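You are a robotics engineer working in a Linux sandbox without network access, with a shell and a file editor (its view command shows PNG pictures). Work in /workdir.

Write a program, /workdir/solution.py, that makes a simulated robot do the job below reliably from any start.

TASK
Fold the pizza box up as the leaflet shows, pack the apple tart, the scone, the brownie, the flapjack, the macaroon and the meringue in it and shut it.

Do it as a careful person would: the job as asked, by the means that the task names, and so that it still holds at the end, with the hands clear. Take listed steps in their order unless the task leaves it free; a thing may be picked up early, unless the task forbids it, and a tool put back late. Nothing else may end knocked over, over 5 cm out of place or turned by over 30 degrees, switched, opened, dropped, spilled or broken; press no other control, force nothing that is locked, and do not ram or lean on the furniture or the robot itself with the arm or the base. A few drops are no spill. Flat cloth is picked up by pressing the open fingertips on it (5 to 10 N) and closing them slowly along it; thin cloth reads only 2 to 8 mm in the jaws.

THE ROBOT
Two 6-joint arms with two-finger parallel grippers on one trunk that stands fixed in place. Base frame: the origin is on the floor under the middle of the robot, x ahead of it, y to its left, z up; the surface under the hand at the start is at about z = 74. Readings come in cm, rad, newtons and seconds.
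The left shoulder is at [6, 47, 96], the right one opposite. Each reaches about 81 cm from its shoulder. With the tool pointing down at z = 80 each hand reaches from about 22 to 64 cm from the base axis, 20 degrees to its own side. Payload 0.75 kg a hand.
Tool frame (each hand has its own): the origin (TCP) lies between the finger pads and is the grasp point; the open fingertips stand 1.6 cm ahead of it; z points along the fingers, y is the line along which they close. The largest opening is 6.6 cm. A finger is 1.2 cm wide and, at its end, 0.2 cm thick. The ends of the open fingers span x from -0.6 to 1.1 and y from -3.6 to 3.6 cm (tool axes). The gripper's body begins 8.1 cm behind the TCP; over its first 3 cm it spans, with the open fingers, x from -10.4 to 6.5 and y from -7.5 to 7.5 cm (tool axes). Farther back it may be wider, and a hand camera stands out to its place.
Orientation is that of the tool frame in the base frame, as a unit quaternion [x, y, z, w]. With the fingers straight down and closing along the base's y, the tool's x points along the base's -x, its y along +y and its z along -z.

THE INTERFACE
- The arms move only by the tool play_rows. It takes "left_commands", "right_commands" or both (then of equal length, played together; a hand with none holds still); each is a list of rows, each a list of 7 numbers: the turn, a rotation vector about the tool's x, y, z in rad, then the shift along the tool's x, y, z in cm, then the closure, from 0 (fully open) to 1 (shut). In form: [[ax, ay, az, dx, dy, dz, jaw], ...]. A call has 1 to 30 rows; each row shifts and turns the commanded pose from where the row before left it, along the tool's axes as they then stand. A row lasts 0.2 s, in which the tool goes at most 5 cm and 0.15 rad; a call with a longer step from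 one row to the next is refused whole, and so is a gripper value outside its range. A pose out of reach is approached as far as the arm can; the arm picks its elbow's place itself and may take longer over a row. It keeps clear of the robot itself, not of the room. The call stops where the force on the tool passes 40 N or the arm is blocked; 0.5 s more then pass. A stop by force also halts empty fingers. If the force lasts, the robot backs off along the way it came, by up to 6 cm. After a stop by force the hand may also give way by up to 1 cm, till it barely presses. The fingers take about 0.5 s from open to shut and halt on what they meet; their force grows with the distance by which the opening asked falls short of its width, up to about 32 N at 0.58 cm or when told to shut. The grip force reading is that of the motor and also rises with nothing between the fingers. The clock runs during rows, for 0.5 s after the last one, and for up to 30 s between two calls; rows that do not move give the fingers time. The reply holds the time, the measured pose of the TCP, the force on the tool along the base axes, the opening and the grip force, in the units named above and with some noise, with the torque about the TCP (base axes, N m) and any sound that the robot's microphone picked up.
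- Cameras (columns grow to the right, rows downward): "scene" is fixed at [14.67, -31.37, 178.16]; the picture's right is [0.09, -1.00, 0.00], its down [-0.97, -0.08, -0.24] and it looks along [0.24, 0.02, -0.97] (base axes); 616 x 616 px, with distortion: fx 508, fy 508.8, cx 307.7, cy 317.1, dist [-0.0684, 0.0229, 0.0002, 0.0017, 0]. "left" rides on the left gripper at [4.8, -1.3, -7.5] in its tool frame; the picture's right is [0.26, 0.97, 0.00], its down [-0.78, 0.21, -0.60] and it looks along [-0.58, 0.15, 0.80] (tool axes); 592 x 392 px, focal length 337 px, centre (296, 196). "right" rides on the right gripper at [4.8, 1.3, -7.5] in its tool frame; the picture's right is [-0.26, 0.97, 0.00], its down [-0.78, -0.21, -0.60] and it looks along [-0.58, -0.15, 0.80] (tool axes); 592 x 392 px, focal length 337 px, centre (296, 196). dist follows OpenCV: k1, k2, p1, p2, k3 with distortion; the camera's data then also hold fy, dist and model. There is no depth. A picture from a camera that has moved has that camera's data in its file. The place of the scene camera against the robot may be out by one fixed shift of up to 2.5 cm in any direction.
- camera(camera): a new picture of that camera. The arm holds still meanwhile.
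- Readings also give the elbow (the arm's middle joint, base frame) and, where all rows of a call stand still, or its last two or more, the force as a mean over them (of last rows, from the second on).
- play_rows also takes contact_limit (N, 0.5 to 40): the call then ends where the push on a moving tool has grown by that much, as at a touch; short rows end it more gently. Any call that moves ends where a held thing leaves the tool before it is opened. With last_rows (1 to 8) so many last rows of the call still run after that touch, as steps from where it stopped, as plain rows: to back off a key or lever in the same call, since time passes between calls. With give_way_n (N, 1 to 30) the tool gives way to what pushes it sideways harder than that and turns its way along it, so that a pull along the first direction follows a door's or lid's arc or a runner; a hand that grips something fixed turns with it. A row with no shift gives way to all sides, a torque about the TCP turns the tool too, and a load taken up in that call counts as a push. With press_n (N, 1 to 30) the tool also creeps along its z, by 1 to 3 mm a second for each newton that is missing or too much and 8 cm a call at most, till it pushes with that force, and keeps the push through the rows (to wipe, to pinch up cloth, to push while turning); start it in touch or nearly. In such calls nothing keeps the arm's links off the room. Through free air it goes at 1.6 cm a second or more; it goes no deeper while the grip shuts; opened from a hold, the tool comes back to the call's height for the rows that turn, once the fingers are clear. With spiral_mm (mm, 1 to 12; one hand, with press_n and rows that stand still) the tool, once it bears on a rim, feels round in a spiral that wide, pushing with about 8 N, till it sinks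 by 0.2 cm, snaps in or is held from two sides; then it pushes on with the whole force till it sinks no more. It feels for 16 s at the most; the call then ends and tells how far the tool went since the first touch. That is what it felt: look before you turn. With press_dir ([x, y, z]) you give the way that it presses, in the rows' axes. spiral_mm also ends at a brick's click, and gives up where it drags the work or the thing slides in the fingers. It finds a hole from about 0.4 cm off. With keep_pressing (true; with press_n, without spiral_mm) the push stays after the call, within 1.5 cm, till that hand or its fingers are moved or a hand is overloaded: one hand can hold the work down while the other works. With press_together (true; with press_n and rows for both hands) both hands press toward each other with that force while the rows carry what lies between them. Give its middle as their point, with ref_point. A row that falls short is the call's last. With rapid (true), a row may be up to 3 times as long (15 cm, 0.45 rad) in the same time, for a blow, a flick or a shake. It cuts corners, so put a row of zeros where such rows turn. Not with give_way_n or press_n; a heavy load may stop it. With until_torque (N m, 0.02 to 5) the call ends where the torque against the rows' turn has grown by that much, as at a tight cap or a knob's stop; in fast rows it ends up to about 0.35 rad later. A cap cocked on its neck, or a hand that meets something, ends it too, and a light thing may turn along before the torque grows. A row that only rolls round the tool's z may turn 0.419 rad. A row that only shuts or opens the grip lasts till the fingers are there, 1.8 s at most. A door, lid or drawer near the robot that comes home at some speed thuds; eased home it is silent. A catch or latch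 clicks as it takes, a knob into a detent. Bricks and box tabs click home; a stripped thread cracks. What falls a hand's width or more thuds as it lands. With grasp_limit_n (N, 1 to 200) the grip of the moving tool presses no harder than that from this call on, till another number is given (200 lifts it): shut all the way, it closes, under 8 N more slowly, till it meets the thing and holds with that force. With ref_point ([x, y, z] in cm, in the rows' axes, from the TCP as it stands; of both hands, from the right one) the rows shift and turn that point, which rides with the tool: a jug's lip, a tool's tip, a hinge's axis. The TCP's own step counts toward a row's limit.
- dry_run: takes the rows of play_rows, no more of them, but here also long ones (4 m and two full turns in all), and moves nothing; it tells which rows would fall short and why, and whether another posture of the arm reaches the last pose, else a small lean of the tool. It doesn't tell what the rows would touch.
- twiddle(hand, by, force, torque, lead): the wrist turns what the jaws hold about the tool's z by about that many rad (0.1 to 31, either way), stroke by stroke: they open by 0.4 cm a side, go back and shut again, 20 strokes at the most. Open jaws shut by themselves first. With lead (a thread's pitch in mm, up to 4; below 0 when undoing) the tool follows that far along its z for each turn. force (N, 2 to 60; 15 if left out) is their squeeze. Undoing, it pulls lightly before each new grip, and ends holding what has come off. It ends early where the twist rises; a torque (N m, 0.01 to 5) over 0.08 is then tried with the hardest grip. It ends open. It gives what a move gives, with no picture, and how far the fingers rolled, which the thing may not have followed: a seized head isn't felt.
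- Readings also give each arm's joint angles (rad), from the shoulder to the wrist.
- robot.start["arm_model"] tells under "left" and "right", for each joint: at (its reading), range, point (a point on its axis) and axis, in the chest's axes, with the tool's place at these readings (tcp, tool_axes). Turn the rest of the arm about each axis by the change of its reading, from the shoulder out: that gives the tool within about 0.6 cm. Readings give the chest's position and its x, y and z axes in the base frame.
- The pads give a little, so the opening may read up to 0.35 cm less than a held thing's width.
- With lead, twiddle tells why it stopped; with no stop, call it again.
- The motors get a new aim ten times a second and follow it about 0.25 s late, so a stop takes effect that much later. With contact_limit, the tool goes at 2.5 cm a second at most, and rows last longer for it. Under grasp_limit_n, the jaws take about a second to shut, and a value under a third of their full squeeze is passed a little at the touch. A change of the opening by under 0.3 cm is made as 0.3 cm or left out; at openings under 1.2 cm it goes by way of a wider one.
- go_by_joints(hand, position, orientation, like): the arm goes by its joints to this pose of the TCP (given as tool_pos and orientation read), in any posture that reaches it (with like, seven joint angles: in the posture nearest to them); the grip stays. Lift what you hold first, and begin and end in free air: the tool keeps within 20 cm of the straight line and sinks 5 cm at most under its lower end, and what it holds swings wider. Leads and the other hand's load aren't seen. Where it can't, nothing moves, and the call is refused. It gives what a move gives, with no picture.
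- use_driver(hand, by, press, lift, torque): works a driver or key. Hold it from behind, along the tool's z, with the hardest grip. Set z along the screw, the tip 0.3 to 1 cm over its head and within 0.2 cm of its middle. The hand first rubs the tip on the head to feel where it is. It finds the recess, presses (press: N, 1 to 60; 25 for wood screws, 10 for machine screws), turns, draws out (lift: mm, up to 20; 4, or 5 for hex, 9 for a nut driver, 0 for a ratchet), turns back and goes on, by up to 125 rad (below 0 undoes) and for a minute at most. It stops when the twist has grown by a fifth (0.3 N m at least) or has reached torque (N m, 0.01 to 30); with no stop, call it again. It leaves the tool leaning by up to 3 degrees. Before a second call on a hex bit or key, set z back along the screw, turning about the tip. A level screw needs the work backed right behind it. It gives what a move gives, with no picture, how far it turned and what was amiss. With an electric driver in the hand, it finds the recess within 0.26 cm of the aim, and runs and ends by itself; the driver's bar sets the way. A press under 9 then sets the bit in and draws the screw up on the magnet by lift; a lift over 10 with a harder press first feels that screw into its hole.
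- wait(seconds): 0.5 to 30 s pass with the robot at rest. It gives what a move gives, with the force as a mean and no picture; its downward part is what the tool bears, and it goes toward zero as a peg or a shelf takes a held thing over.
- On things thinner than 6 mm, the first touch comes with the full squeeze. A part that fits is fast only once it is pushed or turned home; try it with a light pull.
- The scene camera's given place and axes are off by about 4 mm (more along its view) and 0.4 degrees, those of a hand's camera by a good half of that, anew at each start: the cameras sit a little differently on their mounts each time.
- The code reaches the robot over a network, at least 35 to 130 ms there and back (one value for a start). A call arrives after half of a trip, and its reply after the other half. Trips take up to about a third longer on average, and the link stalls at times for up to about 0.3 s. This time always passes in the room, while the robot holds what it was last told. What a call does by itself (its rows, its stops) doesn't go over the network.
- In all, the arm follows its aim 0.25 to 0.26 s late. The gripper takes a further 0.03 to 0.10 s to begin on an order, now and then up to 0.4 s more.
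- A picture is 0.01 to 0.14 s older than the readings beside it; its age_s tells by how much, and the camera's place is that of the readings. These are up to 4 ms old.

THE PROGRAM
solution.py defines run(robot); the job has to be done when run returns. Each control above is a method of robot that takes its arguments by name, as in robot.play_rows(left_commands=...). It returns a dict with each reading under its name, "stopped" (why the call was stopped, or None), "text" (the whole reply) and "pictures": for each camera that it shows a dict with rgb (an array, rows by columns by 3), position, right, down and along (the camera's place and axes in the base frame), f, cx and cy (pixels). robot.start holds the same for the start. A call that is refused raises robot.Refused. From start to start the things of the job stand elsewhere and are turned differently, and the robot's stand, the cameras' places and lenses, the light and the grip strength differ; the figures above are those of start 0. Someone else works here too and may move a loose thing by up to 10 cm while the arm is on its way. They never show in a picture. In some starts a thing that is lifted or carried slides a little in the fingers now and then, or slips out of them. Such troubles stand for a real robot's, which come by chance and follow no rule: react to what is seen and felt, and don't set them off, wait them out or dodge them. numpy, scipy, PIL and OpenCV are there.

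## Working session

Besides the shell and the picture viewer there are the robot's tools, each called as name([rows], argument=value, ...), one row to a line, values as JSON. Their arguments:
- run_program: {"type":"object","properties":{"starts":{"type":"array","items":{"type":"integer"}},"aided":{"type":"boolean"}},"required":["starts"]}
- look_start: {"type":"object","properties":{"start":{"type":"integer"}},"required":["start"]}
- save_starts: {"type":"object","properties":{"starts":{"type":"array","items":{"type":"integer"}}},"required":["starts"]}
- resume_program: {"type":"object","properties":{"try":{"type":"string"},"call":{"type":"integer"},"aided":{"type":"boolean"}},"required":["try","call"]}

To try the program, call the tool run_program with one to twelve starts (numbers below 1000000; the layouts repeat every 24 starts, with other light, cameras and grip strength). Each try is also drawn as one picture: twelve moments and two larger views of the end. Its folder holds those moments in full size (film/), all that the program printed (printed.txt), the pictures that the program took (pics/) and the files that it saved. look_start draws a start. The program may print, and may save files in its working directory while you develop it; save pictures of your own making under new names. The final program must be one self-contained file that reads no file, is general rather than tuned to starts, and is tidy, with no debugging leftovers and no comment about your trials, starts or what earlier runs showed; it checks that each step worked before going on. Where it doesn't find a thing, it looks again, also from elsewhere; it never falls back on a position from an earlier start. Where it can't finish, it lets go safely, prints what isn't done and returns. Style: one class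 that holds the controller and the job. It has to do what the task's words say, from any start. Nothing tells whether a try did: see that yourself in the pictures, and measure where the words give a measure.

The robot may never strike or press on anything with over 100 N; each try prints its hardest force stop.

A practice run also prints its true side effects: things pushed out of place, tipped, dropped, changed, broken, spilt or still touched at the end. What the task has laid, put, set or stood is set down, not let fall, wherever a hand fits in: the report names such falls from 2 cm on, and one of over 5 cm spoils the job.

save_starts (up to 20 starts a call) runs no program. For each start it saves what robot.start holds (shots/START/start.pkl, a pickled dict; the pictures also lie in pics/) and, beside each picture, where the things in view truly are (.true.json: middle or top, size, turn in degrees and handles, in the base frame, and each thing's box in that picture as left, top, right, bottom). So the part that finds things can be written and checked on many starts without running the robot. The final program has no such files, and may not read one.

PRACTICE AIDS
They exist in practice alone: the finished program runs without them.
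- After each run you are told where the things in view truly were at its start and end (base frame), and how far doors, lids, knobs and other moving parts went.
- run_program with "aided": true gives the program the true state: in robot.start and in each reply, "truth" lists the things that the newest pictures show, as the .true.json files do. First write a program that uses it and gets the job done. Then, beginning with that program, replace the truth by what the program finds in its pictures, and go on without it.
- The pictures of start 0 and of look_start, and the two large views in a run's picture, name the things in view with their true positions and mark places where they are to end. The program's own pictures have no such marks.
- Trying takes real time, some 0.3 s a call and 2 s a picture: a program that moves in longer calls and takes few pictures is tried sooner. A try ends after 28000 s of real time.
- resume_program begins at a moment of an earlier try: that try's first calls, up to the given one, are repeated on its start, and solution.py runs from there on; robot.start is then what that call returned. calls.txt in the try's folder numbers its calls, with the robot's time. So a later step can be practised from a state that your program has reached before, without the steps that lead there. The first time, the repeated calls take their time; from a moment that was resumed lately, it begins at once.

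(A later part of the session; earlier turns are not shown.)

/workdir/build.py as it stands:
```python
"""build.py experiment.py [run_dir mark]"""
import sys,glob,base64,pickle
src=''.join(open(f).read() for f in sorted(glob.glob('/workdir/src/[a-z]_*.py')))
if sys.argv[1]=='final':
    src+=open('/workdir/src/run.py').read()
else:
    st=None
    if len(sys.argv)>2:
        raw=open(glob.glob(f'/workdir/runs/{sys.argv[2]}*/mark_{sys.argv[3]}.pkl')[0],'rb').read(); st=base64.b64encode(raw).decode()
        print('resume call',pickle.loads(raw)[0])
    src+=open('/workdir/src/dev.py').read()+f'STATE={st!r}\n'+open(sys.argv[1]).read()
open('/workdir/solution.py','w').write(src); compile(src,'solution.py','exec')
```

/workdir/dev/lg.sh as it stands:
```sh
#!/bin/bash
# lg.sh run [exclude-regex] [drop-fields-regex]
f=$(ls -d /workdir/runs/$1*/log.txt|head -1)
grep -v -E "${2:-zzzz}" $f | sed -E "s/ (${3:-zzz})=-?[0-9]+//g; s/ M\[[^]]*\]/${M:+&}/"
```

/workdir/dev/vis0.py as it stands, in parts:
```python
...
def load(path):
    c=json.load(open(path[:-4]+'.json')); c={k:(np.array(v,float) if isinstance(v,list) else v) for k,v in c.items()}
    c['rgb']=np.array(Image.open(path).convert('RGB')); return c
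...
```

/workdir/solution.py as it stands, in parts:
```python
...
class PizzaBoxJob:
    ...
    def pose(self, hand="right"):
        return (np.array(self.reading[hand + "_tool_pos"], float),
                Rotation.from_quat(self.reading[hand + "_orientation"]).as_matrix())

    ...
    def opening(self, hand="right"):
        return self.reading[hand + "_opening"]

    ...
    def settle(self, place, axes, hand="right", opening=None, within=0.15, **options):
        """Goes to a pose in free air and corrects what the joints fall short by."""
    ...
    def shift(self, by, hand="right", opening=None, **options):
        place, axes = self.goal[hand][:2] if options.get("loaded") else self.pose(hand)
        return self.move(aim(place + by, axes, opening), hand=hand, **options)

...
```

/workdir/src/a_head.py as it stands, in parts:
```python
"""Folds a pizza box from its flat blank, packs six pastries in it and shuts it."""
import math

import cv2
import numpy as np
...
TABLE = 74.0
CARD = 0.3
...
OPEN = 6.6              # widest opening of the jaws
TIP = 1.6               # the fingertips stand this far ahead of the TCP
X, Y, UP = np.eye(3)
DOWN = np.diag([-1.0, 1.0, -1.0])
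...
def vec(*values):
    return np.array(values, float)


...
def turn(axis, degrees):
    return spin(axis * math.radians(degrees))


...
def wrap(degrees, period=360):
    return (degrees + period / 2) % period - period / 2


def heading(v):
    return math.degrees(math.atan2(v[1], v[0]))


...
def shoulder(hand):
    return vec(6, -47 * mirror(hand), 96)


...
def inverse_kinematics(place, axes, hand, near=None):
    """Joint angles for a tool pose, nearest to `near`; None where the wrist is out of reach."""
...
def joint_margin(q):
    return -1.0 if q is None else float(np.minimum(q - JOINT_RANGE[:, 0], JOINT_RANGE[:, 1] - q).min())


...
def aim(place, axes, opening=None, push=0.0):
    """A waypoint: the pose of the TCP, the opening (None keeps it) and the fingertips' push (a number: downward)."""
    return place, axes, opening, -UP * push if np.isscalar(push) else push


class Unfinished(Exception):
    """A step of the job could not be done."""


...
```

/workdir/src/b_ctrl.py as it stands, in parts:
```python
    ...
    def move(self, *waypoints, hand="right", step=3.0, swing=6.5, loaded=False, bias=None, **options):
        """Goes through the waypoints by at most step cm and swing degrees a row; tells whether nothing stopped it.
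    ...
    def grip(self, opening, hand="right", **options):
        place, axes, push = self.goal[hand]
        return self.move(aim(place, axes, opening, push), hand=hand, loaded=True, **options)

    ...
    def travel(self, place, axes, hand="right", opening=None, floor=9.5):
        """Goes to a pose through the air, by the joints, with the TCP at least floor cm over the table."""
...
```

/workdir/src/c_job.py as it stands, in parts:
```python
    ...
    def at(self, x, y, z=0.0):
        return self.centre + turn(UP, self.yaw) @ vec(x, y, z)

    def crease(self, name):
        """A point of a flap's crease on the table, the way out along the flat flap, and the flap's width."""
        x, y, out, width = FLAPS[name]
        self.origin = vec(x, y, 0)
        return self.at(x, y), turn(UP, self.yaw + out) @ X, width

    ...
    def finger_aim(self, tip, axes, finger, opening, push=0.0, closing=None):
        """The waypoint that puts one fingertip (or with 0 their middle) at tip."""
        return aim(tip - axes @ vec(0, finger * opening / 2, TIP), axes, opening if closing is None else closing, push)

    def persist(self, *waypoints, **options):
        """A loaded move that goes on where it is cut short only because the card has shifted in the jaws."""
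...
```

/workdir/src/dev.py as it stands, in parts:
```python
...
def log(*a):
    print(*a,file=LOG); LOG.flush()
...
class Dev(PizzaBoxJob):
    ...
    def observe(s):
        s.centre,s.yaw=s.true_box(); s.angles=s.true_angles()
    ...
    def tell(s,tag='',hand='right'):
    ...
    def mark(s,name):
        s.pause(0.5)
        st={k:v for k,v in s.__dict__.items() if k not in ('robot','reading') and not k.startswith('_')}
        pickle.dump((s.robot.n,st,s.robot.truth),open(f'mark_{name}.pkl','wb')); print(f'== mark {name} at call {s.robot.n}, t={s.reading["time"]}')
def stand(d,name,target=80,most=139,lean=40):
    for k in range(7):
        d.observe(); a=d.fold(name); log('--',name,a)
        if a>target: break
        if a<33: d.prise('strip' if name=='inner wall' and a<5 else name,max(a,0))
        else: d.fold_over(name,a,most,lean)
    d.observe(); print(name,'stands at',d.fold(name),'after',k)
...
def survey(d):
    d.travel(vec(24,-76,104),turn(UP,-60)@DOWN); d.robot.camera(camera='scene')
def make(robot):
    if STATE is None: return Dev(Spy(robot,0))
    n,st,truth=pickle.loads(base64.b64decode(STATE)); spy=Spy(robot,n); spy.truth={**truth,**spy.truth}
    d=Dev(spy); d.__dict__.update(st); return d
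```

View /workdir/runs/063_start9/film.png

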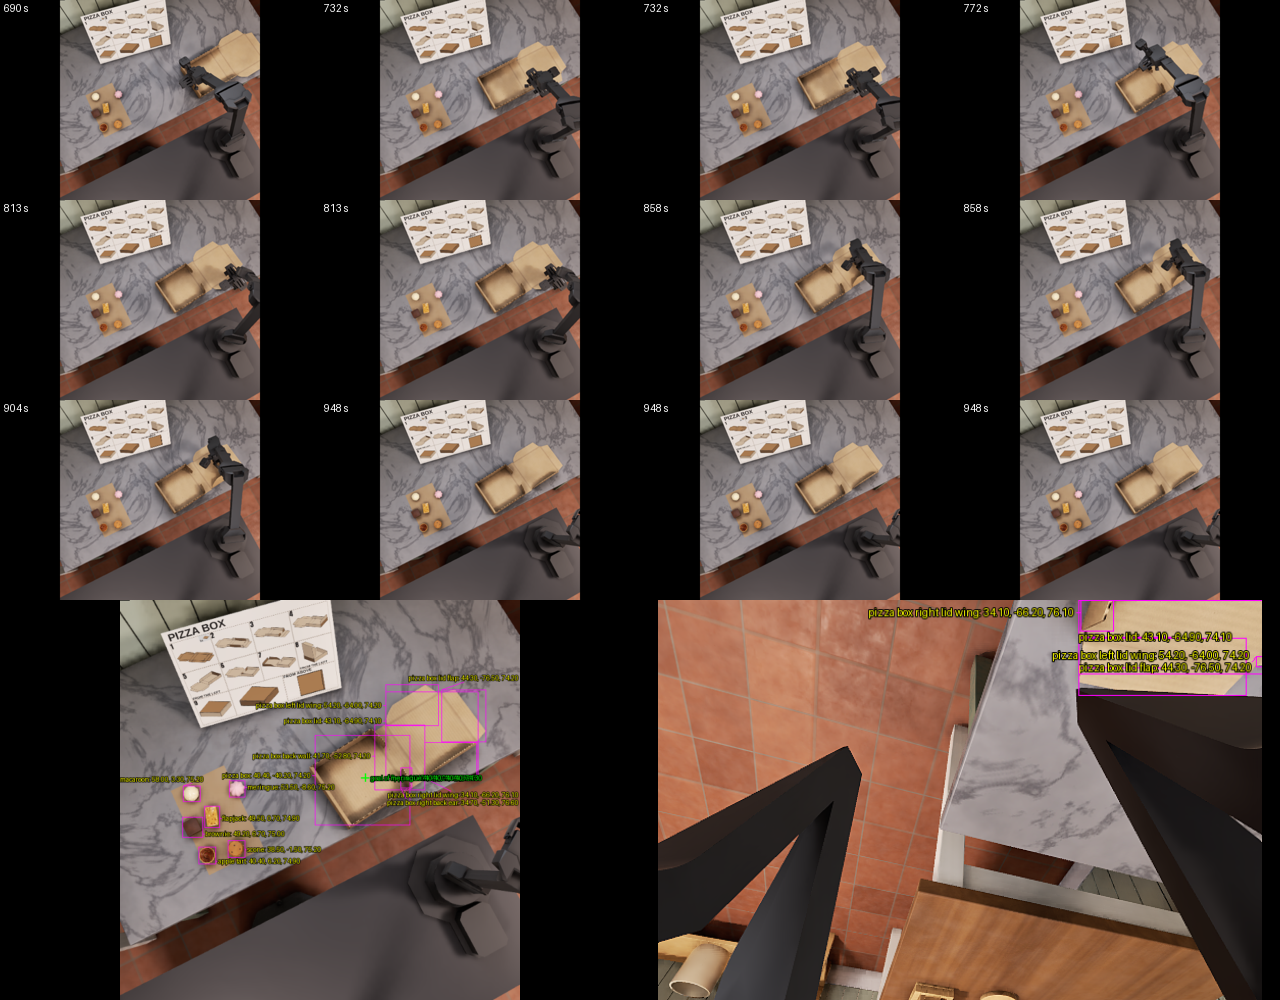

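```bash
cd /workdir; cat > tmp/e.py <<'E'
def run(robot):
    d=make(robot); d.observe()
    stand(d,'left lid wing',target=88,most=162,lean=45); d.mark('wing2')
    stand(d,'lid flap',target=88,most=162,lean=45); d.mark('flap')
    survey(d)
E
python3 build.py tmp/e.py 063 wing1
```

```text
resume call 569
```

resume_program(try="runs/063_start9", call=569, aided=true)

```text
start 9: the program ran to its end; ended at 1143 s after 126 calls; force stops 0; side effects: none; picture: runs/064_start9/film.png
truly, at the start (base frame, cm): pizza box middle [51.5, -33.4, 74.1], turned 176.0 degrees; apple tart middle [40.4, 6.2, 74.9], turned -104.0 degrees; pizza box inside top [51.5, -33.5, 74.3], turned 176.0 degrees; scone middle [38.5, -1.5, 75.2], turned -29.0 degrees; brownie middle [49.2, 6.7, 75.0], turned -88.0 degrees; flapjack middle [49.5, 0.7, 74.9], turned -17.0 degrees; macaroon middle [58.0, 3.3, 75.2], turned -73.0 degrees; meringue middle [53.5, -8.6, 75.2], turned -98.0 degrees; folded green t-shirt middle [45.6, 86.1, 77.0], turned -89.0 degrees; folded blue t-shirt middle [46.1, 86.6, 75.0], turned -91.0 degrees; pizza box right front ear middle [40.2, -19.8, 74.1], turned to -0.0 degrees (shut 90.0, open 0.0); pizza box right side middle [39.4, -32.6, 74.1], turned to 0.0 degrees (shut 90.0, open 0.0); pizza box wall top middle [52.6, -17.9, 74.1], turned to -0.0 degrees (shut 90.0, open 0.0); pizza box inner wall middle [52.7, -15.1, 74.1], turned to 0.0 degrees (shut 90.0, open 0.0); pizza box front wall middle [52.4, -20.7, 74.1], turned to -0.0 degrees (shut 90.0, open 0.0); pizza box right back ear middle [38.6, -45.2, 74.1], turned to 0.0 degrees (shut 90.0, open 0.0)
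truly, at the end (base frame, cm): pizza box middle [39.1, -38.7, 74.2], turned -175.0 degrees; apple tart middle [40.4, 6.2, 74.9], turned -104.0 degrees; pizza box inside top [39.1, -38.9, 74.3], turned -175.0 degrees; scone middle [38.5, -1.5, 75.2], turned -29.0 degrees; brownie middle [49.2, 6.7, 75.0], turned -88.0 degrees; flapjack middle [49.5, 0.7, 74.9], turned -17.0 degrees; macaroon middle [58.0, 3.3, 75.2], turned -73.0 degrees; meringue middle [53.5, -8.6, 75.2], turned -98.0 degrees; folded green t-shirt middle [45.6, 86.1, 77.0], turned -89.0 degrees; folded blue t-shirt middle [46.1, 86.6, 75.0], turned -91.0 degrees; pizza box right lid wing middle [32.2, -64.6, 76.1], turned to 93.0 degrees (shut 90.0, open 0.0); pizza box lid flap middle [42.0, -73.1, 76.2], turned to 89.1 degrees (shut 90.0, open 0.0); pizza box lid middle [41.2, -63.4, 74.1], turned to 0.0 degrees (shut 90.0, open 0.0); pizza box right back ear middle [33.1, -49.7, 76.6], turned to 76.9 degrees (shut 90.0, open 0.0); pizza box left lid wing middle [50.3, -63.0, 76.1], turned to 93.5 degrees (shut 90.0, open 0.0); pizza box back wall middle [40.2, -51.3, 74.2], turned to -0.0 degrees (shut 90.0, open 0.0)
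truly, parts that move: pizza box right front ear turns from 90 (shut) to 0 (open) degrees: -0 at the start, -0 to -0 on the way, -0 at the end; pizza box right side turns from 90 (shut) to 0 (open) degrees: 0 at the start, 0 to 91.4 on the way, 91.2 at the end; pizza box wall top turns from 90 (shut) to 0 (open) degrees: -0 at the start, -0 to 90.6 on the way, 90.6 at the end; pizza box inner wall turns from 90 (shut) to 0 (open) degrees: 0 at the start, 0 to 88.6 on the way, 88.6 at the end; pizza box front wall turns from 90 (shut) to 0 (open) degrees: -0 at the start, -0 to 89.4 on the way, 89.4 at the end; pizza box right back ear turns from 90 (shut) to 0 (open) degrees: 0 at the start, -0.9 to 135.1 on the way, 76.9 at the end; pizza box left side turns from 90 (shut) to 0 (open) degrees: 89.2 at the start, 89.2 to 90.3 on the way, 89.3 at the end; pizza box back wall turns from 90 (shut) to 0 (open) degrees: -0.1 at the start, -1.2 to 0.2 on the way, -0 at the end
left lid wing stands at 93.5 after 3
== mark wing2 at call 633, t=1045.9
lid flap stands at 89.1 after 3
== mark flap at call 693, t=1138.3
```

```bash
cd /workdir; dev/lg.sh 064 "rolled|touch|slid|level" "Rs|Ls|Fw|Wt|Iw|Rbe|Lbe" | cut -c1-170
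```

```text
-- left lid wing 0.5
587 pinch b -0.39: op 5.91/19 F[7 3 25] [1.7 0. 0.1][-4.2 -0. 0. ] box 40.3,-40.2,185.8 Rw=93
604 off: op 6.61/0 F[0 0 -3] [2.5 0.5 2.8][-4.1 0.4 3.3] box 40.1,-40.1,185.5 Rw=93 Lw=36
-- left lid wing 36.1
610 down inset 2.6 to 155 lean 45: op 6.55/0 F[6 0 17] [3.1 -0.1 0.1][-3.5 -0.1 0. ] box 40.1,-40.1,185.5 Rw=93 Lw=36
611 fold 69: op 5.04/1 F[5 -2 17] [3.1 0.2 0.3][-1.8 0.2 1.5] box 40.1,-40.1,185.5 Rw=93 Lw=72
612 fold 102: op 3.53/0 F[-1 0 19] [3.3 0.6 0.4][0.2 0.6 2.1] box 40.1,-40.1,185.5 Rw=93 Lw=105
613 fold 135: op 1.88/0 F[3 0 14] [3.3 0.7 0.3][1.9 0.7 1.6] box 40.1,-40.1,185.5 Rw=93 Lw=134
614 fold 155: op 1.12/0 F[7 -1 13] [3.1 0.7 0.3][2.3 0.7 1.1] box 40.1,-40.1,185.5 Rw=93 Lw=152
618 off: op 6.61/0 F[2 0 -3] [3.5 0.3 4.7][-3.1 0.3 4.4] box 39.8,-40.1,185.2 Rw=93 Lw=86
-- left lid wing 86.4
624 down inset 4.3 to 162 lean 45: op 6.52/0 F[6 -2 17] [4.6 -0.3 0.1][-1.9 -0.3 0.1] box 39.8,-40.1,185.2 Rw=93 Lw=86
625 fold 102: op 4.54/2 F[1 0 24] [4.7 0.1 0.3][0.3 0.1 1.4] box 39.8,-40.1,185.2 Rw=93 Lw=104
626 fold 119: op 3.86/0 F[-5 0 22] [4.9 0.4 0.3][1.6 0.4 2.2] box 39.8,-40.1,185.2 Rw=93 Lw=124
627 fold 135: op 3.00/0 F[0 1 17] [5.1 0.5 0.2][2.9 0.6 2.3] box 39.8,-40.1,185.2 Rw=93 Lw=137
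628 fold 162: op 1.46/0 F[8 -2 12] [4.9 0.5 0.3][3.8 0.5 1.3] box 39.8,-40.1,185.2 Rw=93 Lw=160
632 off: op 6.47/0 F[0 0 -3] [5.2 -0.1 4.9][-1.2 -0.1 4.5] box 39.5,-40.0,184.9 Rw=93 Lw=94
-- left lid wing 93.5
-- lid flap 0.2
646 pinch b -0.35: op 5.88/18 F[2 -13 27] [0.3 4.2 -0.1][0.2 -1.7 0.2] box 39.5,-40.0,185.0 Rw=93 Lw=94
663 off: op 6.61/0 F[-1 1 -2] [0.7 4.5 3.3][0.6 -2.1 3. ] box 39.3,-39.7,185.0 Rw=93 Fl=33 Lw=94
-- lid flap 32.8
674 pinch b -0.70: op 3.25/2 F[-3 -5 29] [0.1 1.7 -0.1][0.1 -1.6 0.1] box 39.3,-39.7,185.0 Rw=93 Fl=61 Lw=94
678 off: op 6.58/0 F[0 0 -2] [0. 5.1 5.4][0.1 -1.5 5.3] box 39.3,-39.2,185.0 Rw=93 Fl=38 Lw=94
-- lid flap 37.7
684 down inset 2.7 to 156 lean 45: op 6.50/0 F[1 -3 17] [0.2 3.7 0.2][0.3 -2.8 0.2] box 39.3,-39.2,185.0 Rw=93 Fl=38 Lw=94
685 fold 70: op 4.96/0 F[-1 -1 22] [0.4 1.9 1.4][0.4 -2.9 0.1] box 39.3,-39.2,185.0 Rw=93 Fl=70 Lw=94
686 fold 103: op 3.56/0 F[-3 -1 18] [0.6 0.1 1.8][0.6 -3. 0.1] box 39.3,-39.2,185.0 Rw=93 Fl=102 Lw=94
687 fold 135: op 1.79/0 F[-1 -3 14] [0.9 -1.5 1.2][0.8 -2.8 -0. ] box 39.3,-39.2,185.0 Rw=93 Fl=134 Lw=94
688 fold 156: op 0.90/0 F[1 -4 16] [0.9 -2.1 0.6][0.9 -2.8 -0.1] box 39.3,-39.2,185.0 Rw=93 Fl=158 Lw=94
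692 off: op 6.58/0 F[0 0 -3] [0.6 3.5 4.4][0.7 -3. 4.6] box 39.1,-38.7,185.0 Rw=93 Fl=89 Lw=94
-- lid flap 89.1
```

```bash
cd /workdir; cat > tmp/e.py <<'E'
def run(robot):
    d=make(robot); d.observe()
    hinge,out,width=d.crease('lid flap')
    axis=np.cross(out,UP); back=d.at(0,10.16,0.15); d.origin=vec(0,10.16,0)
    ang=d.angles['lid flap']
    def holding(lift,outer,opening,radius=1.6,extra=0):
        R=turn(axis,lift); rolled=R@turn(axis,ang-90)
        axes=np.column_stack([np.cross(UP,outer*out),outer*out,-UP])
        return d.finger_aim(back+R@(out*24.44)+rolled@UP*radius,rolled@axes,0,opening)
    def margin(outer):
        q=None; worst=[]
        for l in range(0,101,5):
            q=inverse_kinematics(*holding(l,outer,0)[:2],'right',q); worst.append(joint_margin(q))
        log(outer,np.round(worst,2)); return min(worst[:18])
    outer=max((1,-1),key=margin)
    d.travel(*holding(0,outer,4,5)[:2],opening=4); d.move(holding(0,outer,4),step=1.5); d.tell('astride')
    d.grip(0,grasp_limit_n=200); d.tell('gripped'); d.mark('held')
    for a in range(0,90,15):
        d.persist(*(holding(l,outer,0) for l in range(a+3,a+16,3))); d.tell(f'lift {a+15}')
    d.robot.camera(camera='scene'); d.tell('scene')
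    d.mark('upright')
    d.persist(*(holding(l,outer,0) for l in range(87,59,-3))); d.tell('back')
    d.move(holding(60,outer,4),holding(60,outer,4),holding(60,outer,4,7),loaded=True,step=1.5); d.tell('off')
    d.mark('released'); d.robot.camera(camera='scene'); d.tell('scene')
E
python3 build.py tmp/e.py 064 flap
```

```text
resume call 693
```

resume_program(try="runs/064_start9", call=693, aided=true)

```text
start 9: the program ran to its end; ended at 1161 s after 16 calls; force stops 0; side effects: none; picture: runs/065_start9/film.png
truly, at the start (base frame, cm): pizza box middle [51.5, -33.4, 74.1], turned 176.0 degrees; apple tart middle [40.4, 6.2, 74.9], turned -104.0 degrees; pizza box inside top [51.5, -33.5, 74.3], turned 176.0 degrees; scone middle [38.5, -1.5, 75.2], turned -29.0 degrees; brownie middle [49.2, 6.7, 75.0], turned -88.0 degrees; flapjack middle [49.5, 0.7, 74.9], turned -17.0 degrees; macaroon middle [58.0, 3.3, 75.2], turned -73.0 degrees; meringue middle [53.5, -8.6, 75.2], turned -98.0 degrees; folded green t-shirt middle [45.6, 86.1, 77.0], turned -89.0 degrees; folded blue t-shirt middle [46.1, 86.6, 75.0], turned -91.0 degrees; pizza box right front ear middle [40.2, -19.8, 74.1], turned to -0.0 degrees (shut 90.0, open 0.0); pizza box right side middle [39.4, -32.6, 74.1], turned to 0.0 degrees (shut 90.0, open 0.0); pizza box wall top middle [52.6, -17.9, 74.1], turned to -0.0 degrees (shut 90.0, open 0.0); pizza box inner wall middle [52.7, -15.1, 74.1], turned to 0.0 degrees (shut 90.0, open 0.0); pizza box front wall middle [52.4, -20.7, 74.1], turned to -0.0 degrees (shut 90.0, open 0.0); pizza box right back ear middle [38.6, -45.2, 74.1], turned to 0.0 degrees (shut 90.0, open 0.0)
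truly, at the end (base frame, cm): pizza box middle [38.2, -32.2, 74.2], turned -173.0 degrees; apple tart middle [40.4, 6.2, 74.9], turned -104.0 degrees; pizza box inside top [38.3, -32.4, 74.3], turned -173.0 degrees; scone middle [38.5, -1.5, 75.2], turned -29.0 degrees; brownie middle [49.2, 6.7, 75.0], turned -88.0 degrees; flapjack middle [49.5, 0.7, 74.9], turned -17.0 degrees; macaroon middle [58.0, 3.3, 75.2], turned -73.0 degrees; meringue middle [53.5, -8.6, 75.2], turned -98.0 degrees; pizza box left lid wing middle [50.4, -56.0, 76.1], turned to 93.4 degrees (shut 90.0, open 0.0); pizza box right lid wing middle [32.4, -58.3, 76.1], turned to 93.0 degrees (shut 90.0, open 0.0); pizza box lid middle [41.4, -56.8, 74.1], turned to 0.1 degrees (shut 90.0, open 0.0); pizza box left back ear middle [46.4, -41.7, 76.7], turned to 77.9 degrees (shut 90.0, open 0.0); pizza box right back ear middle [32.7, -43.5, 76.6], turned to 76.7 degrees (shut 90.0, open 0.0); pizza box lid flap middle [42.6, -66.4, 76.2], turned to 89.2 degrees (shut 90.0, open 0.0); pizza box back wall middle [39.8, -44.8, 74.2], turned to -0.2 degrees (shut 90.0, open 0.0); folded green t-shirt middle [45.6, 86.1, 77.0], turned -89.0 degrees
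truly, parts that move: pizza box right front ear turns from 90 (shut) to 0 (open) degrees: -0 at the start, -0 to -0 on the way, -0 at the end; pizza box right side turns from 90 (shut) to 0 (open) degrees: 0 at the start, 0 to 91.2 on the way, 91.2 at the end; pizza box wall top turns from 90 (shut) to 0 (open) degrees: -0 at the start, -0 to -0 on the way, -0 at the end; pizza box inner wall turns from 90 (shut) to 0 (open) degrees: 0 at the start, 0 to 0 on the way, 0 at the end; pizza box front wall turns from 90 (shut) to 0 (open) degrees: -0 at the start, -0 to -0 on the way, -0 at the end; pizza box right back ear turns from 90 (shut) to 0 (open) degrees: 0 at the start, 0 to 77 on the way, 76.7 at the end; pizza box right lid wing turns from 90 (shut) to 0 (open) degrees: 93.1 at the start, 93 to 93.1 on the way, 93 at the end; pizza box lid turns from 90 (shut) to 0 (open) degrees: 0 at the start, 0 to 5.3 on the way, 0.1 at the end
== mark held at call 697, t=1143.0
== mark upright at call 705, t=1154.4
== mark released at call 708, t=1160.3
```

```bash
cd /workdir; ls runs | tail -2; dev/lg.sh 065 "rolled|touch|slid|level" "Rs|Ls|Fw|Wt|Iw" | cut -c1-190
```

```text
064_start9
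065_start9
1 [ 0.61  0.55  0.44  0.31  0.18  0.05 -0.08 -0.21 -0.33 -0.43 -0.53 -0.61 -0.68 -0.75 -0.81 -0.86 -0.9  -0.94 -0.97 -1.   -1.02]
-1 [0.61 0.68 0.76 0.83 0.89 0.95 1.01 1.05 1.07 1.05 1.04 0.98 0.88 0.78 0.68 0.58 0.48 0.39 0.31 0.22 0.14]
695 astride: op 3.98/0 F[1 -1 2] [0.2 26.3 1.7][0.2 22.3 1.8] box 39.1,-38.7,185.0 Rbe=77 Rw=93 Fl=89 Lbe=78 Lw=94
696 gripped: op 0.20/32 F[1 -1 2] [0. 24.6 1.7][0. 24.4 1.7] box 38.9,-38.5,185.0 Rbe=77 Rw=93 Fl=89 Lbe=78 Lw=94
698 lift 15: op 0.17/32 F[4 -3 -1] [0.2 23.6 7.9][0.2 23.4 7.9] box 38.7,-38.4,186.0 z75.2 t5 Rbe=77 Rw=93 Fl=94 Lid=3 Bw=2 Lbe=78 Lw=94
699 lift 30: op 0.17/32 F[4 -1 -1] [0.6 22. 13.5][0.6 21.8 13.5] box 38.6,-37.0,187.0 z76.4 t13 Rbe=77 Rw=93 Fl=101 Lid=3 Bw=3 Lbe=78 Lw=94
700 lift 45: op 0.17/32 F[4 -1 -2] [0.6 20. 18.4][0.6 19.9 18.3] box 38.5,-34.8,187.0 z77.6 t20 Rbe=77 Rw=93 Fl=108 Lid=4 Bw=3 Lbe=78 Lw=94
701 lift 60: op 0.17/32 F[0 0 0] [0.6 18.3 21.9][0.6 18.3 21.8] box 38.0,-31.2,187.0 z78.5 t25 Rbe=77 Rw=93 Fl=117 Lid=4 Bw=3 Lbe=78 Lw=94
702 lift 75: op 0.17/32 F[-2 -2 0] [0.5 17.1 24. ][0.5 17.1 23.8] box 37.4,-26.4,187.0 z79.0 t29 Rbe=77 Rw=93 Fl=128 Lid=4 Bw=4 Lbe=78 Lw=94
703 lift 90: op 0.17/33 F[-3 -1 1] [0.6 16.6 24.4][0.6 16.6 24.2] box 37.2,-20.5,187.0 z79.1 t29 Rbe=77 Rw=93 Fl=141 Lid=5 Bw=4 Lbe=78 Lw=94
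704 scene: op 0.17/33 F[-3 -1 1] [0.6 16.6 24.4][0.6 16.6 24.2] box 37.2,-20.5,187.0 z79.1 t29 Rbe=77 Rw=93 Fl=141 Lid=5 Bw=4 Lbe=78 Lw=94
706 back: op 0.17/32 F[4 0 0] [0.5 18.1 22. ][0.5 18.1 21.8] box 38.1,-31.3,187.0 z78.3 t24 Rbe=77 Rw=93 Fl=116 Lid=5 Bw=4 Lbe=78 Lw=94
707 off: op 3.98/0 F[0 0 -3] [0.3 13.6 26.4][0.3 11.5 23. ] box 38.2,-32.2,187.0 Rbe=77 Rw=93 Fl=89 Lbe=78 Lw=93
709 scene: op 3.98/0 F[0 0 -2] [0.3 13.6 26.4][0.3 11.5 23. ] box 38.2,-32.2,187.0 Rbe=77 Rw=93 Fl=89 Lbe=78 Lw=93
```

```bash
cd /workdir; cat > tmp/t.py <<'E'
import json,glob,numpy as np
for s in range(24):
    T=json.load(open(glob.glob(f'shots/{s}/pics/*scene.true.json')[0]))
    T=T if isinstance(T,list) else T.get('things',T)
    if s==0: print([t for t in T if t['name'] in('scone','flapjack','pizza box inside')])
    P=[t for t in T if t['name'] in('apple tart','scone','brownie','flapjack','macaroon','meringue')]
    c=np.array([t['centre'][:2] for t in P]); D=np.linalg.norm(c[:,None]-c[None],axis=2)+99*np.eye(len(c))
    print(s,' '.join(f"{t['name'][:3]}({t['centre'][0]:.0f},{t['centre'][1]:.0f}):{np.hypot(t['centre'][0]-6,t['centre'][1]+47):.0f}/{np.hypot(t['centre'][0]-6,t['centre'][1]-47):.0f}" for t in P),f'min {D.min():.1f}')
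E
python3 tmp/t.py; cat dev/vis0.py | head -60; cat tmp/H.py | head -40
```

```text
[{'name': 'pizza box inside', 'top': [38.3, -38.0, 74.3], 'size': [16.6, 16.6], 'yaw': 162.0}, {'name': 'scone', 'centre': [34.4, -3.4, 75.2], 'size': [4.3, 4.3, 2.5], 'yaw': -33.0, 'tilt': 0, 'foot_top_z': [74.0, 76.5], 'box': [169, 319, 192, 340]}, {'name': 'flapjack', 'centre': [35.6, -11.9, 74.9], 'size': [5.2, 3.0, 1.9], 'yaw': 0.0, 'tilt': 0, 'foot_top_z': [74.0, 75.9], 'box': [212, 314, 230, 341]}]
0 app(32,6):59/48 sco(34,-3):52/58 bro(44,3):63/58 fla(36,-12):46/66 mac(44,-9):54/68 mer(54,-8):62/73 min 8.6
1 app(27,-6):46/57 sco(36,-3):53/58 bro(45,-2):60/62 fla(52,-15):56/77 mac(46,6):66/57 mer(41,-13):49/69 min 7.2
2 app(40,7):64/53 sco(36,-5):51/60 bro(49,3):66/61 fla(48,-3):61/65 mac(59,5):74/67 mer(61,-10):66/79 min 6.0
3 app(37,5):60/52 sco(35,-3):53/58 bro(45,5):65/57 fla(44,-4):57/64 mac(51,5):69/62 mer(54,-7):62/72 min 6.4
4 app(49,-2):62/65 sco(35,-7):49/62 bro(47,8):69/57 fla(48,-9):56/70 mac(56,9):75/63 mer(56,-4):67/71 min 7.3
5 app(35,6):61/50 sco(34,-4):51/58 bro(45,5):65/57 fla(44,-9):54/67 mac(59,-8):66/76 mer(50,-2):63/66 min 8.6
6 app(38,5):61/53 sco(44,-10):53/68 bro(45,3):64/59 fla(36,-14):45/68 mac(54,4):71/65 mer(55,-2):67/69 min 6.2
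7 app(34,8):62/49 sco(36,-6):51/61 bro(44,5):64/57 fla(44,-6):56/65 mac(59,3):73/68 mer(51,3):67/63 min 7.2
8 app(30,-1):52/54 sco(32,-11):44/64 bro(45,2):62/60 fla(44,-7):55/66 mac(57,-2):69/71 mer(54,-10):60/75 min 8.5
9 app(40,6):63/53 sco(38,-2):56/58 bro(49,7):69/59 fla(50,1):65/64 mac(58,3):72/68 mer(54,-9):61/73 min 6.0
10 app(40,9):65/51 sco(40,-1):57/59 bro(50,8):71/59 fla(48,-6):59/68 mac(61,5):76/70 mer(59,-11):64/79 min 9.2
11 app(34,5):59/50 sco(35,-3):53/58 bro(44,5):65/57 fla(44,-3):59/63 mac(57,3):71/68 mer(51,-4):63/68 min 7.2
12 app(34,2):57/53 sco(35,-6):51/60 bro(43,-2):58/62 fla(44,-9):54/67 mac(53,-1):66/67 mer(55,-11):61/76 min 6.6
13 app(42,6):64/54 sco(36,-6):51/61 bro(50,4):67/62 fla(49,-7):59/69 mac(60,4):75/69 mer(58,-3):68/72 min 7.5
14 app(41,6):64/54 sco(36,-5):52/60 bro(48,5):67/60 fla(56,-12):61/78 mac(47,-3):60/64 mer(56,-6):65/73 min 6.6
15 app(36,4):59/53 sco(34,-8):48/61 bro(44,1):61/59 fla(44,-8):54/67 mac(60,-5):69/75 mer(51,-3):63/68 min 8.0
16 app(34,-3):52/57 sco(40,-1):57/59 bro(49,6):68/60 fla(48,-2):62/65 mac(59,8):76/66 mer(55,-8):62/74 min 6.6
17 app(49,-4):60/67 sco(35,-4):52/59 bro(48,4):66/61 fla(46,-12):53/71 mac(56,7):73/64 mer(57,-7):65/74 min 7.7
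18 app(36,2):57/54 sco(36,-8):49/63 bro(44,2):62/59 fla(44,-5):57/64 mac(52,-1):65/66 mer(51,-9):59/72 min 6.4
19 app(37,7):62/51 sco(37,-3):54/59 bro(45,4):64/58 fla(45,-2):59/63 mac(52,2):68/64 mer(56,-6):64/73 min 5.8
20 app(33,0):55/54 sco(36,-9):49/63 bro(43,0):60/60 fla(44,-7):55/66 mac(55,2):69/67 mer(55,-10):62/75 min 7.8
21 app(40,9):65/51 sco(38,-5):52/61 bro(48,6):68/59 fla(49,-6):60/69 mac(59,2):72/70 mer(56,-7):64/74 min 6.9
22 app(40,5):62/54 sco(37,-6):51/62 bro(48,8):69/57 fla(50,-4):61/67 mac(59,3):73/69 mer(61,-4):70/75 min 7.0
23 app(42,11):68/51 sco(32,-9):46/62 bro(43,2):62/58 fla(44,-5):56/64 mac(62,-6):69/77 mer(53,-11):59/74 min 7.2
import numpy as np, cv2, json
from PIL import Image
def load(path):
    c=json.load(open(path[:-4]+'.json')); c={k:(np.array(v,float) if isinstance(v,list) else v) for k,v in c.items()}
    c['rgb']=np.array(Image.open(path).convert('RGB')); return c
def project(c,P):
    d=np.asarray(P,float)-c['position']
    z=d@c['along']; x=d@c['right']/z; y=d@c['down']/z
    if 'dist' in c:
        k1,k2,p1,p2,k3=c['dist']; r=x*x+y*y; g=1+r*(k1+r*(k2+r*k3))
        x,y=x*g+2*p1*x*y+p2*(r+2*x*x),y*g+p1*(r+2*y*y)+2*p2*x*y
    return np.stack([c['f']*x+c['cx'],c.get('fy',c['f'])*y+c['cy']],-1)
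def rect(c,ctr,yaw,xr,yr,s,z=74.3):
    a=np.radians(yaw); ex=np.array([np.cos(a),np.sin(a),0]); ey=np.array([-np.sin(a),np.cos(a),0])
    Y,X=np.meshgrid(np.arange(yr[0],yr[1],1/s),np.arange(xr[0],xr[1],1/s))
    P=np.array([ctr[0],ctr[1],z])+X[...,None]*ex+Y[...,None]*ey
    uv=project(c,P).astype(np.float32)
    return cv2.remap(c['rgb'],uv[...,0],uv[...,1],cv2.INTER_CUBIC)
exec(open('/workdir/src/a_head.py').read()+'    pass\n')
np.set_printoptions(precision=2,suppress=True,linewidth=200)
def straddle(n,sign,lean):
    y=sign*n; z=-UP; return turn(n,lean)@np.column_stack([np.cross(y,z),y,z])
```

```bash
cd /workdir; stat -c '%y %n' runs/02[23]*/solution.py runs/02[23]*/film.png runs/015*/solution.py runs/015*/film.png runs/014*/film.png | cut -c12-19,36-; tail -qn1 runs/023*/calls.txt runs/015*/calls.txt
cat > src/d_pack.py <<'E'

    # ---------------------------------------------------------------- packing

    def grasp_axes(self, jaw, tilt):
        """The hand's axes with the jaws closing along the heading jaw and the fingers tilted about that line."""
        return turn(UP, jaw - 90) @ turn(Y, -tilt) @ DOWN

    def grasp_place(self, spot, axes, floor=0.0):
        """The TCP's place for a pastry at spot, with the fingertips' lowest corner just over the floor."""
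        corner = max(0.6 * axes[2, 0], -1.1 * axes[2, 0]) - TIP * axes[2, 2]
        height = corner + 0.45
        ahead = (height - 1.2) / -axes[2, 2]
        return vec(*(spot - ahead * axes[:, 2] - 0.25 * axes[:, 0])[:2], TABLE + floor + height)

    def reachable(self, place, axes, hand):
        """Whether the arm gets there, and 7 cm higher, without being stretched out or near a joint's stop."""
        postures = [inverse_kinematics(place + UP * up, axes, hand) for up in (0, 7)]
        return all(joint_margin(q) > 0.1 and q[2] > 0.42 and q[4] > 0.15 for q in postures)

    def best_grasp(self, pastry, others, hand, steepest):
        """The cheapest (cost, jaw heading, tilt, width) with room for the fingers, or None."""
        if pastry.round:
            ways = [(jaw, pastry.width) for jaw in range(-180, 180, 15)]
        else:
            ways = [(pastry.yaw + quarter, pastry.width if quarter % 180 else pastry.length) for quarter in (0, 90, 180, 270)]
        radial, found = heading(pastry.spot - shoulder(hand)), []
        for jaw, width in ways:
            fingers = [pastry.spot + side * turn(UP, jaw) @ X * min(OPEN, width + 2) / 2 for side in (-1, 1)]
            room = min([other.distance(finger) for other in others for finger in fingers] + [2.0])
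            for tilt in range(0, steepest + 1, 3):
                axes = self.grasp_axes(jaw, tilt)
                if self.reachable(self.grasp_place(pastry.spot, axes), axes, hand):
                    cost = tilt + 20 * (2 - room) ** 2 + abs(wrap(jaw - 90 - radial)) / 15 + 12 * (width > 5)
                    found.append((cost, jaw, tilt, width))
                    break
        return min(found, default=None)

    def pick(self, pastry, hand, grasp):
        _, jaw, tilt, width = grasp
        axes, wide = self.grasp_axes(jaw, tilt), min(OPEN, width + 2)
        place = self.grasp_place(pastry.spot, axes)
        self.travel(place + 6 * UP, axes, hand, opening=wide, floor=9)
        self.settle(place + 3 * UP, axes, hand)
        self.move(aim(place, axes), hand=hand, step=1.0)
        self.tell('astride', hand)
        self.grip(0, hand, grasp_limit_n=4)
        self.tell('gripped', hand)
        return self.pose(hand)[0] - place

    def set_down(self, spot, axes, hand, floor, clear, offset):
        place = self.grasp_place(spot, axes, floor) + UP * offset[2]
        self.travel(place + UP * clear, axes, hand, floor=place[2] + clear - TABLE)
        self.tell('over', hand)
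        self.move(aim(place + UP, axes), hand=hand, step=1.5)
        self.move(aim(place, axes), hand=hand, step=0.4)
        self.tell('down', hand)
        self.grip(min(OPEN, self.opening(hand) + 1.1), hand)
        self.shift(UP * max(clear, 5), hand, step=1.5)
        self.tell('up', hand)
E
python3 - <<'E'
s=open('/workdir/src/a_head.py').read()
s=s.replace('''class Unfinished(Exception):''','''class Pastry(NamedTuple):
    spot: np.ndarray
    round: bool
    length: float
    width: float
    yaw: float

    def distance(self, point):
        """How far a point lies from the pastry's rim, seen from above."""
        local = np.abs(turn(UP, -self.yaw) @ (point - self.spot))[:2]
        if self.round:
            return float(np.linalg.norm(local)) - self.width / 2
        return float(np.linalg.norm(np.maximum(local - (self.length / 2, self.width / 2), 0)))


class Unfinished(Exception):''').replace('import math\n','import math\nfrom typing import NamedTuple\n')
open('/workdir/src/a_head.py','w').write(s)
E
cat > tmp/e.py <<'E'
NAMES=('apple tart','scone','brownie','flapjack','macaroon','meringue')
def true_pastries(d):
    T=d.robot.truth
    return {n:Pastry(vec(*T[n]['centre'][:2],TABLE),n not in('brownie','flapjack'),T[n]['size'][0],T[n]['size'][1],T[n]['yaw']) for n in NAMES}
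def pack(d):
    left=list(NAMES); cells=[(x,y) for y in (4.4,-3.4) for x in (5.5,0,-5.5)]
    while left:
        d.observe(); P=true_pastries(d)
        n=min(left,key=lambda n:np.linalg.norm(P[n].spot-shoulder('right'))); others=[P[m] for m in left if m!=n]
        g=d.best_grasp(P[n],others,'right',15); log('--',n,P[n].spot,g)
        if g is not None:
            off=d.pick(P[n],'right',g); x,y=cells.pop(0)
            d.set_down(d.at(x,y),d.grasp_axes(d.yaw-90,g[2]),'right',CARD,6.2,off); left.remove(n)
            log('   lies',turn(UP,-d.yaw)@(vec(*d.robot.truth[n]['centre'])-d.centre),d.robot.truth[n]['tilt'],(x,y))
        else:
            g,hand=min(((d.best_grasp(P[n],others,h,42),h) for h in('left','right')),key=lambda o:o[0][0] if o[0] else 1e9); log('   relay',hand,g)
            if hand=='left': d.travel(vec(36,-30,100),DOWN)
            off=d.pick(P[n],hand,g); spot=vec(38,-2,TABLE)
            d.set_down(spot,d.grasp_axes(heading(spot-shoulder(hand))+90,g[2]),hand,0,1.2,off)
            log('   lies',d.robot.truth[n]['centre'],d.robot.truth[n]['tilt'])
            if hand=='left': d.travel(vec(32,35,100),DOWN,'left')
def lift(d):
    d.observe()
    hinge,out,width=d.crease('lid flap')
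    axis=np.cross(out,UP); back=d.at(0,10.16,0.15); d.origin=vec(0,10.16,0)
    ang=d.angles['lid flap']; outer=-1
    def holding(lift,opening,radius=1.6):
        R=turn(axis,lift); rolled=R@turn(axis,ang-90+np.interp(lift,(0,12),(0,12)))
        axes=np.column_stack([np.cross(UP,outer*out),outer*out,-UP])
        return d.finger_aim(back+R@(out*24.44)+rolled@UP*radius,rolled@axes,0,opening)
    d.travel(*holding(0,4,5)[:2],opening=4); d.move(holding(0,4),step=1.5); d.tell('astride')
    d.grip(0,grasp_limit_n=200); d.tell('gripped'); d.mark('held')
    for a in range(0,90,15):
        d.persist(*(holding(l,0) for l in range(a+3,a+16,3))); d.tell(f'lift {a+15}')
        if d.robot.truth['pizza box']['tilt']>10: return
    d.mark('upright')
    d.persist(*(holding(l,0) for l in range(87,59,-3))); d.tell('back')
    d.move(holding(60,4),holding(60,4),holding(60,4,7),loaded=True,step=1.5); d.tell('off')
    d.mark('released'); d.robot.camera(camera='scene'); d.tell('scene')
def run(robot):
    d=make(robot); d.observe(); d.origin=None
    d.travel(vec(32,35,100),DOWN,'left')
    pack(d); d.mark('packed')
    lift(d)
E
python3 build.py tmp/e.py 064 flap
```

```text
10:00:43 runs/022_start9/solution.py
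10:17:49 runs/023_start16/solution.py
10:17:49 runs/023_start4/solution.py
10:17:49 runs/023_start9/solution.py
00:00:00 runs/022_start9/film.png
00:00:00 runs/023_start16/film.png
00:00:00 runs/023_start4/film.png
00:00:00 runs/023_start9/film.png
08:51:18 runs/015_start16/solution.py
08:51:19 runs/015_start4/solution.py
08:51:17 runs/015_start9/solution.py
00:00:00 runs/015_start16/film.png
00:00:00 runs/015_start4/film.png
00:00:00 runs/015_start9/film.png
00:00:00 runs/014_start9/film.png
75 117.8 s play_rows
135 211.8 s play_rows
166 264.7 s play_rows
76 131.2 s play_rows
76 128.8 s play_rows
76 131.8 s play_rows
resume call 693
```

resume_program(try="runs/064_start9", call=693, aided=true)

```text
start 9: the program ran to its end; ended at 1341 s after 110 calls; force stops 0; side effects: bake box flap is still touched; picture: runs/066_start9/film.png
truly, at the start (base frame, cm): pizza box middle [51.5, -33.4, 74.1], turned 176.0 degrees; apple tart middle [40.4, 6.2, 74.9], turned -104.0 degrees; pizza box inside top [51.5, -33.5, 74.3], turned 176.0 degrees; scone middle [38.5, -1.5, 75.2], turned -29.0 degrees; brownie middle [49.2, 6.7, 75.0], turned -88.0 degrees; flapjack middle [49.5, 0.7, 74.9], turned -17.0 degrees; macaroon middle [58.0, 3.3, 75.2], turned -73.0 degrees; meringue middle [53.5, -8.6, 75.2], turned -98.0 degrees; folded green t-shirt middle [45.6, 86.1, 77.0], turned -89.0 degrees; folded blue t-shirt middle [46.1, 86.6, 75.0], turned -91.0 degrees; pizza box right front ear middle [40.2, -19.8, 74.1], turned to -0.0 degrees (shut 90.0, open 0.0); pizza box right side middle [39.4, -32.6, 74.1], turned to 0.0 degrees (shut 90.0, open 0.0); pizza box wall top middle [52.6, -17.9, 74.1], turned to -0.0 degrees (shut 90.0,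 open 0.0); pizza box inner wall middle [52.7, -15.1, 74.1], turned to 0.0 degrees (shut 90.0, open 0.0); pizza box front wall middle [52.4, -20.7, 74.1], turned to -0.0 degrees (shut 90.0, open 0.0); pizza box right back ear middle [38.6, -45.2, 74.1], turned to 0.0 degrees (shut 90.0, open 0.0)
truly, at the end (base frame, cm): pizza box middle [38.0, -35.3, 76.7], turned -172.0 degrees; apple tart middle [44.0, -38.3, 78.8], turned -157.0 degrees; pizza box inside top [38.0, -35.5, 76.9], turned -172.0 degrees; scone middle [33.2, -39.8, 79.1], turned -81.0 degrees; brownie middle [37.8, -32.0, 77.1], turned -81.0 degrees; flapjack middle [32.2, -32.7, 77.0], turned -170.0 degrees; macaroon middle [43.1, -31.1, 77.2], turned -138.0 degrees; meringue middle [38.1, -39.3, 79.2], turned -136.0 degrees; pizza box lid flap middle [41.8, -64.0, 92.9], turned to 113.8 degrees (shut 90.0, open 0.0); pizza box lid middle [40.9, -57.7, 86.5], turned to 9.7 degrees (shut 90.0, open 0.0); pizza box left lid wing middle [49.8, -55.7, 88.4], turned to 93.4 degrees (shut 90.0, open 0.0); pizza box right lid wing middle [31.8, -58.1, 88.3], turned to 93.0 degrees (shut 90.0, open 0.0); pizza box back wall middle [39.6, -47.4, 80.3], turned to 8.7 degrees (shut 90.0, open 0.0); pizza box right back ear middle [32.4, -45.7, 81.7], turned to 77.1 degrees (shut 90.0, open 0.0); pizza box left back ear middle [46.1, -43.8, 81.8], turned to 78.0 degrees (shut 90.0, open 0.0); pizza box right side middle [28.4, -36.0, 79.1], turned to 90.4 degrees (shut 90.0, open 0.0)
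truly, parts that move: pizza box right front ear turns from 90 (shut) to 0 (open) degrees: -0 at the start, -0 to -0 on the way, -0 at the end; pizza box right side turns from 90 (shut) to 0 (open) degrees: 0 at the start, 0 to 91.1 on the way, 90.4 at the end; pizza box wall top turns from 90 (shut) to 0 (open) degrees: -0 at the start, -0 to 90.5 on the way, 90.5 at the end; pizza box inner wall turns from 90 (shut) to 0 (open) degrees: 0 at the start, 0 to 0 on the way, 0 at the end; pizza box front wall turns from 90 (shut) to 0 (open) degrees: -0 at the start, -0 to 89.4 on the way, 89.4 at the end; pizza box right back ear turns from 90 (shut) to 0 (open) degrees: 0 at the start, 0 to 77.1 on the way, 77.1 at the end; pizza box lid flap turns from 90 (shut) to 0 (open) degrees: 89.1 at the start, 89.1 to 113.8 on the way, 113.8 at the end; pizza box lid turns from 90 (shut) to 0 (open) degrees: 0 at the start, 0 to 9.7 on the way, 9.7 at the end
== mark packed at call 796, t=1329.1
== mark held at call 800, t=1335.8
```

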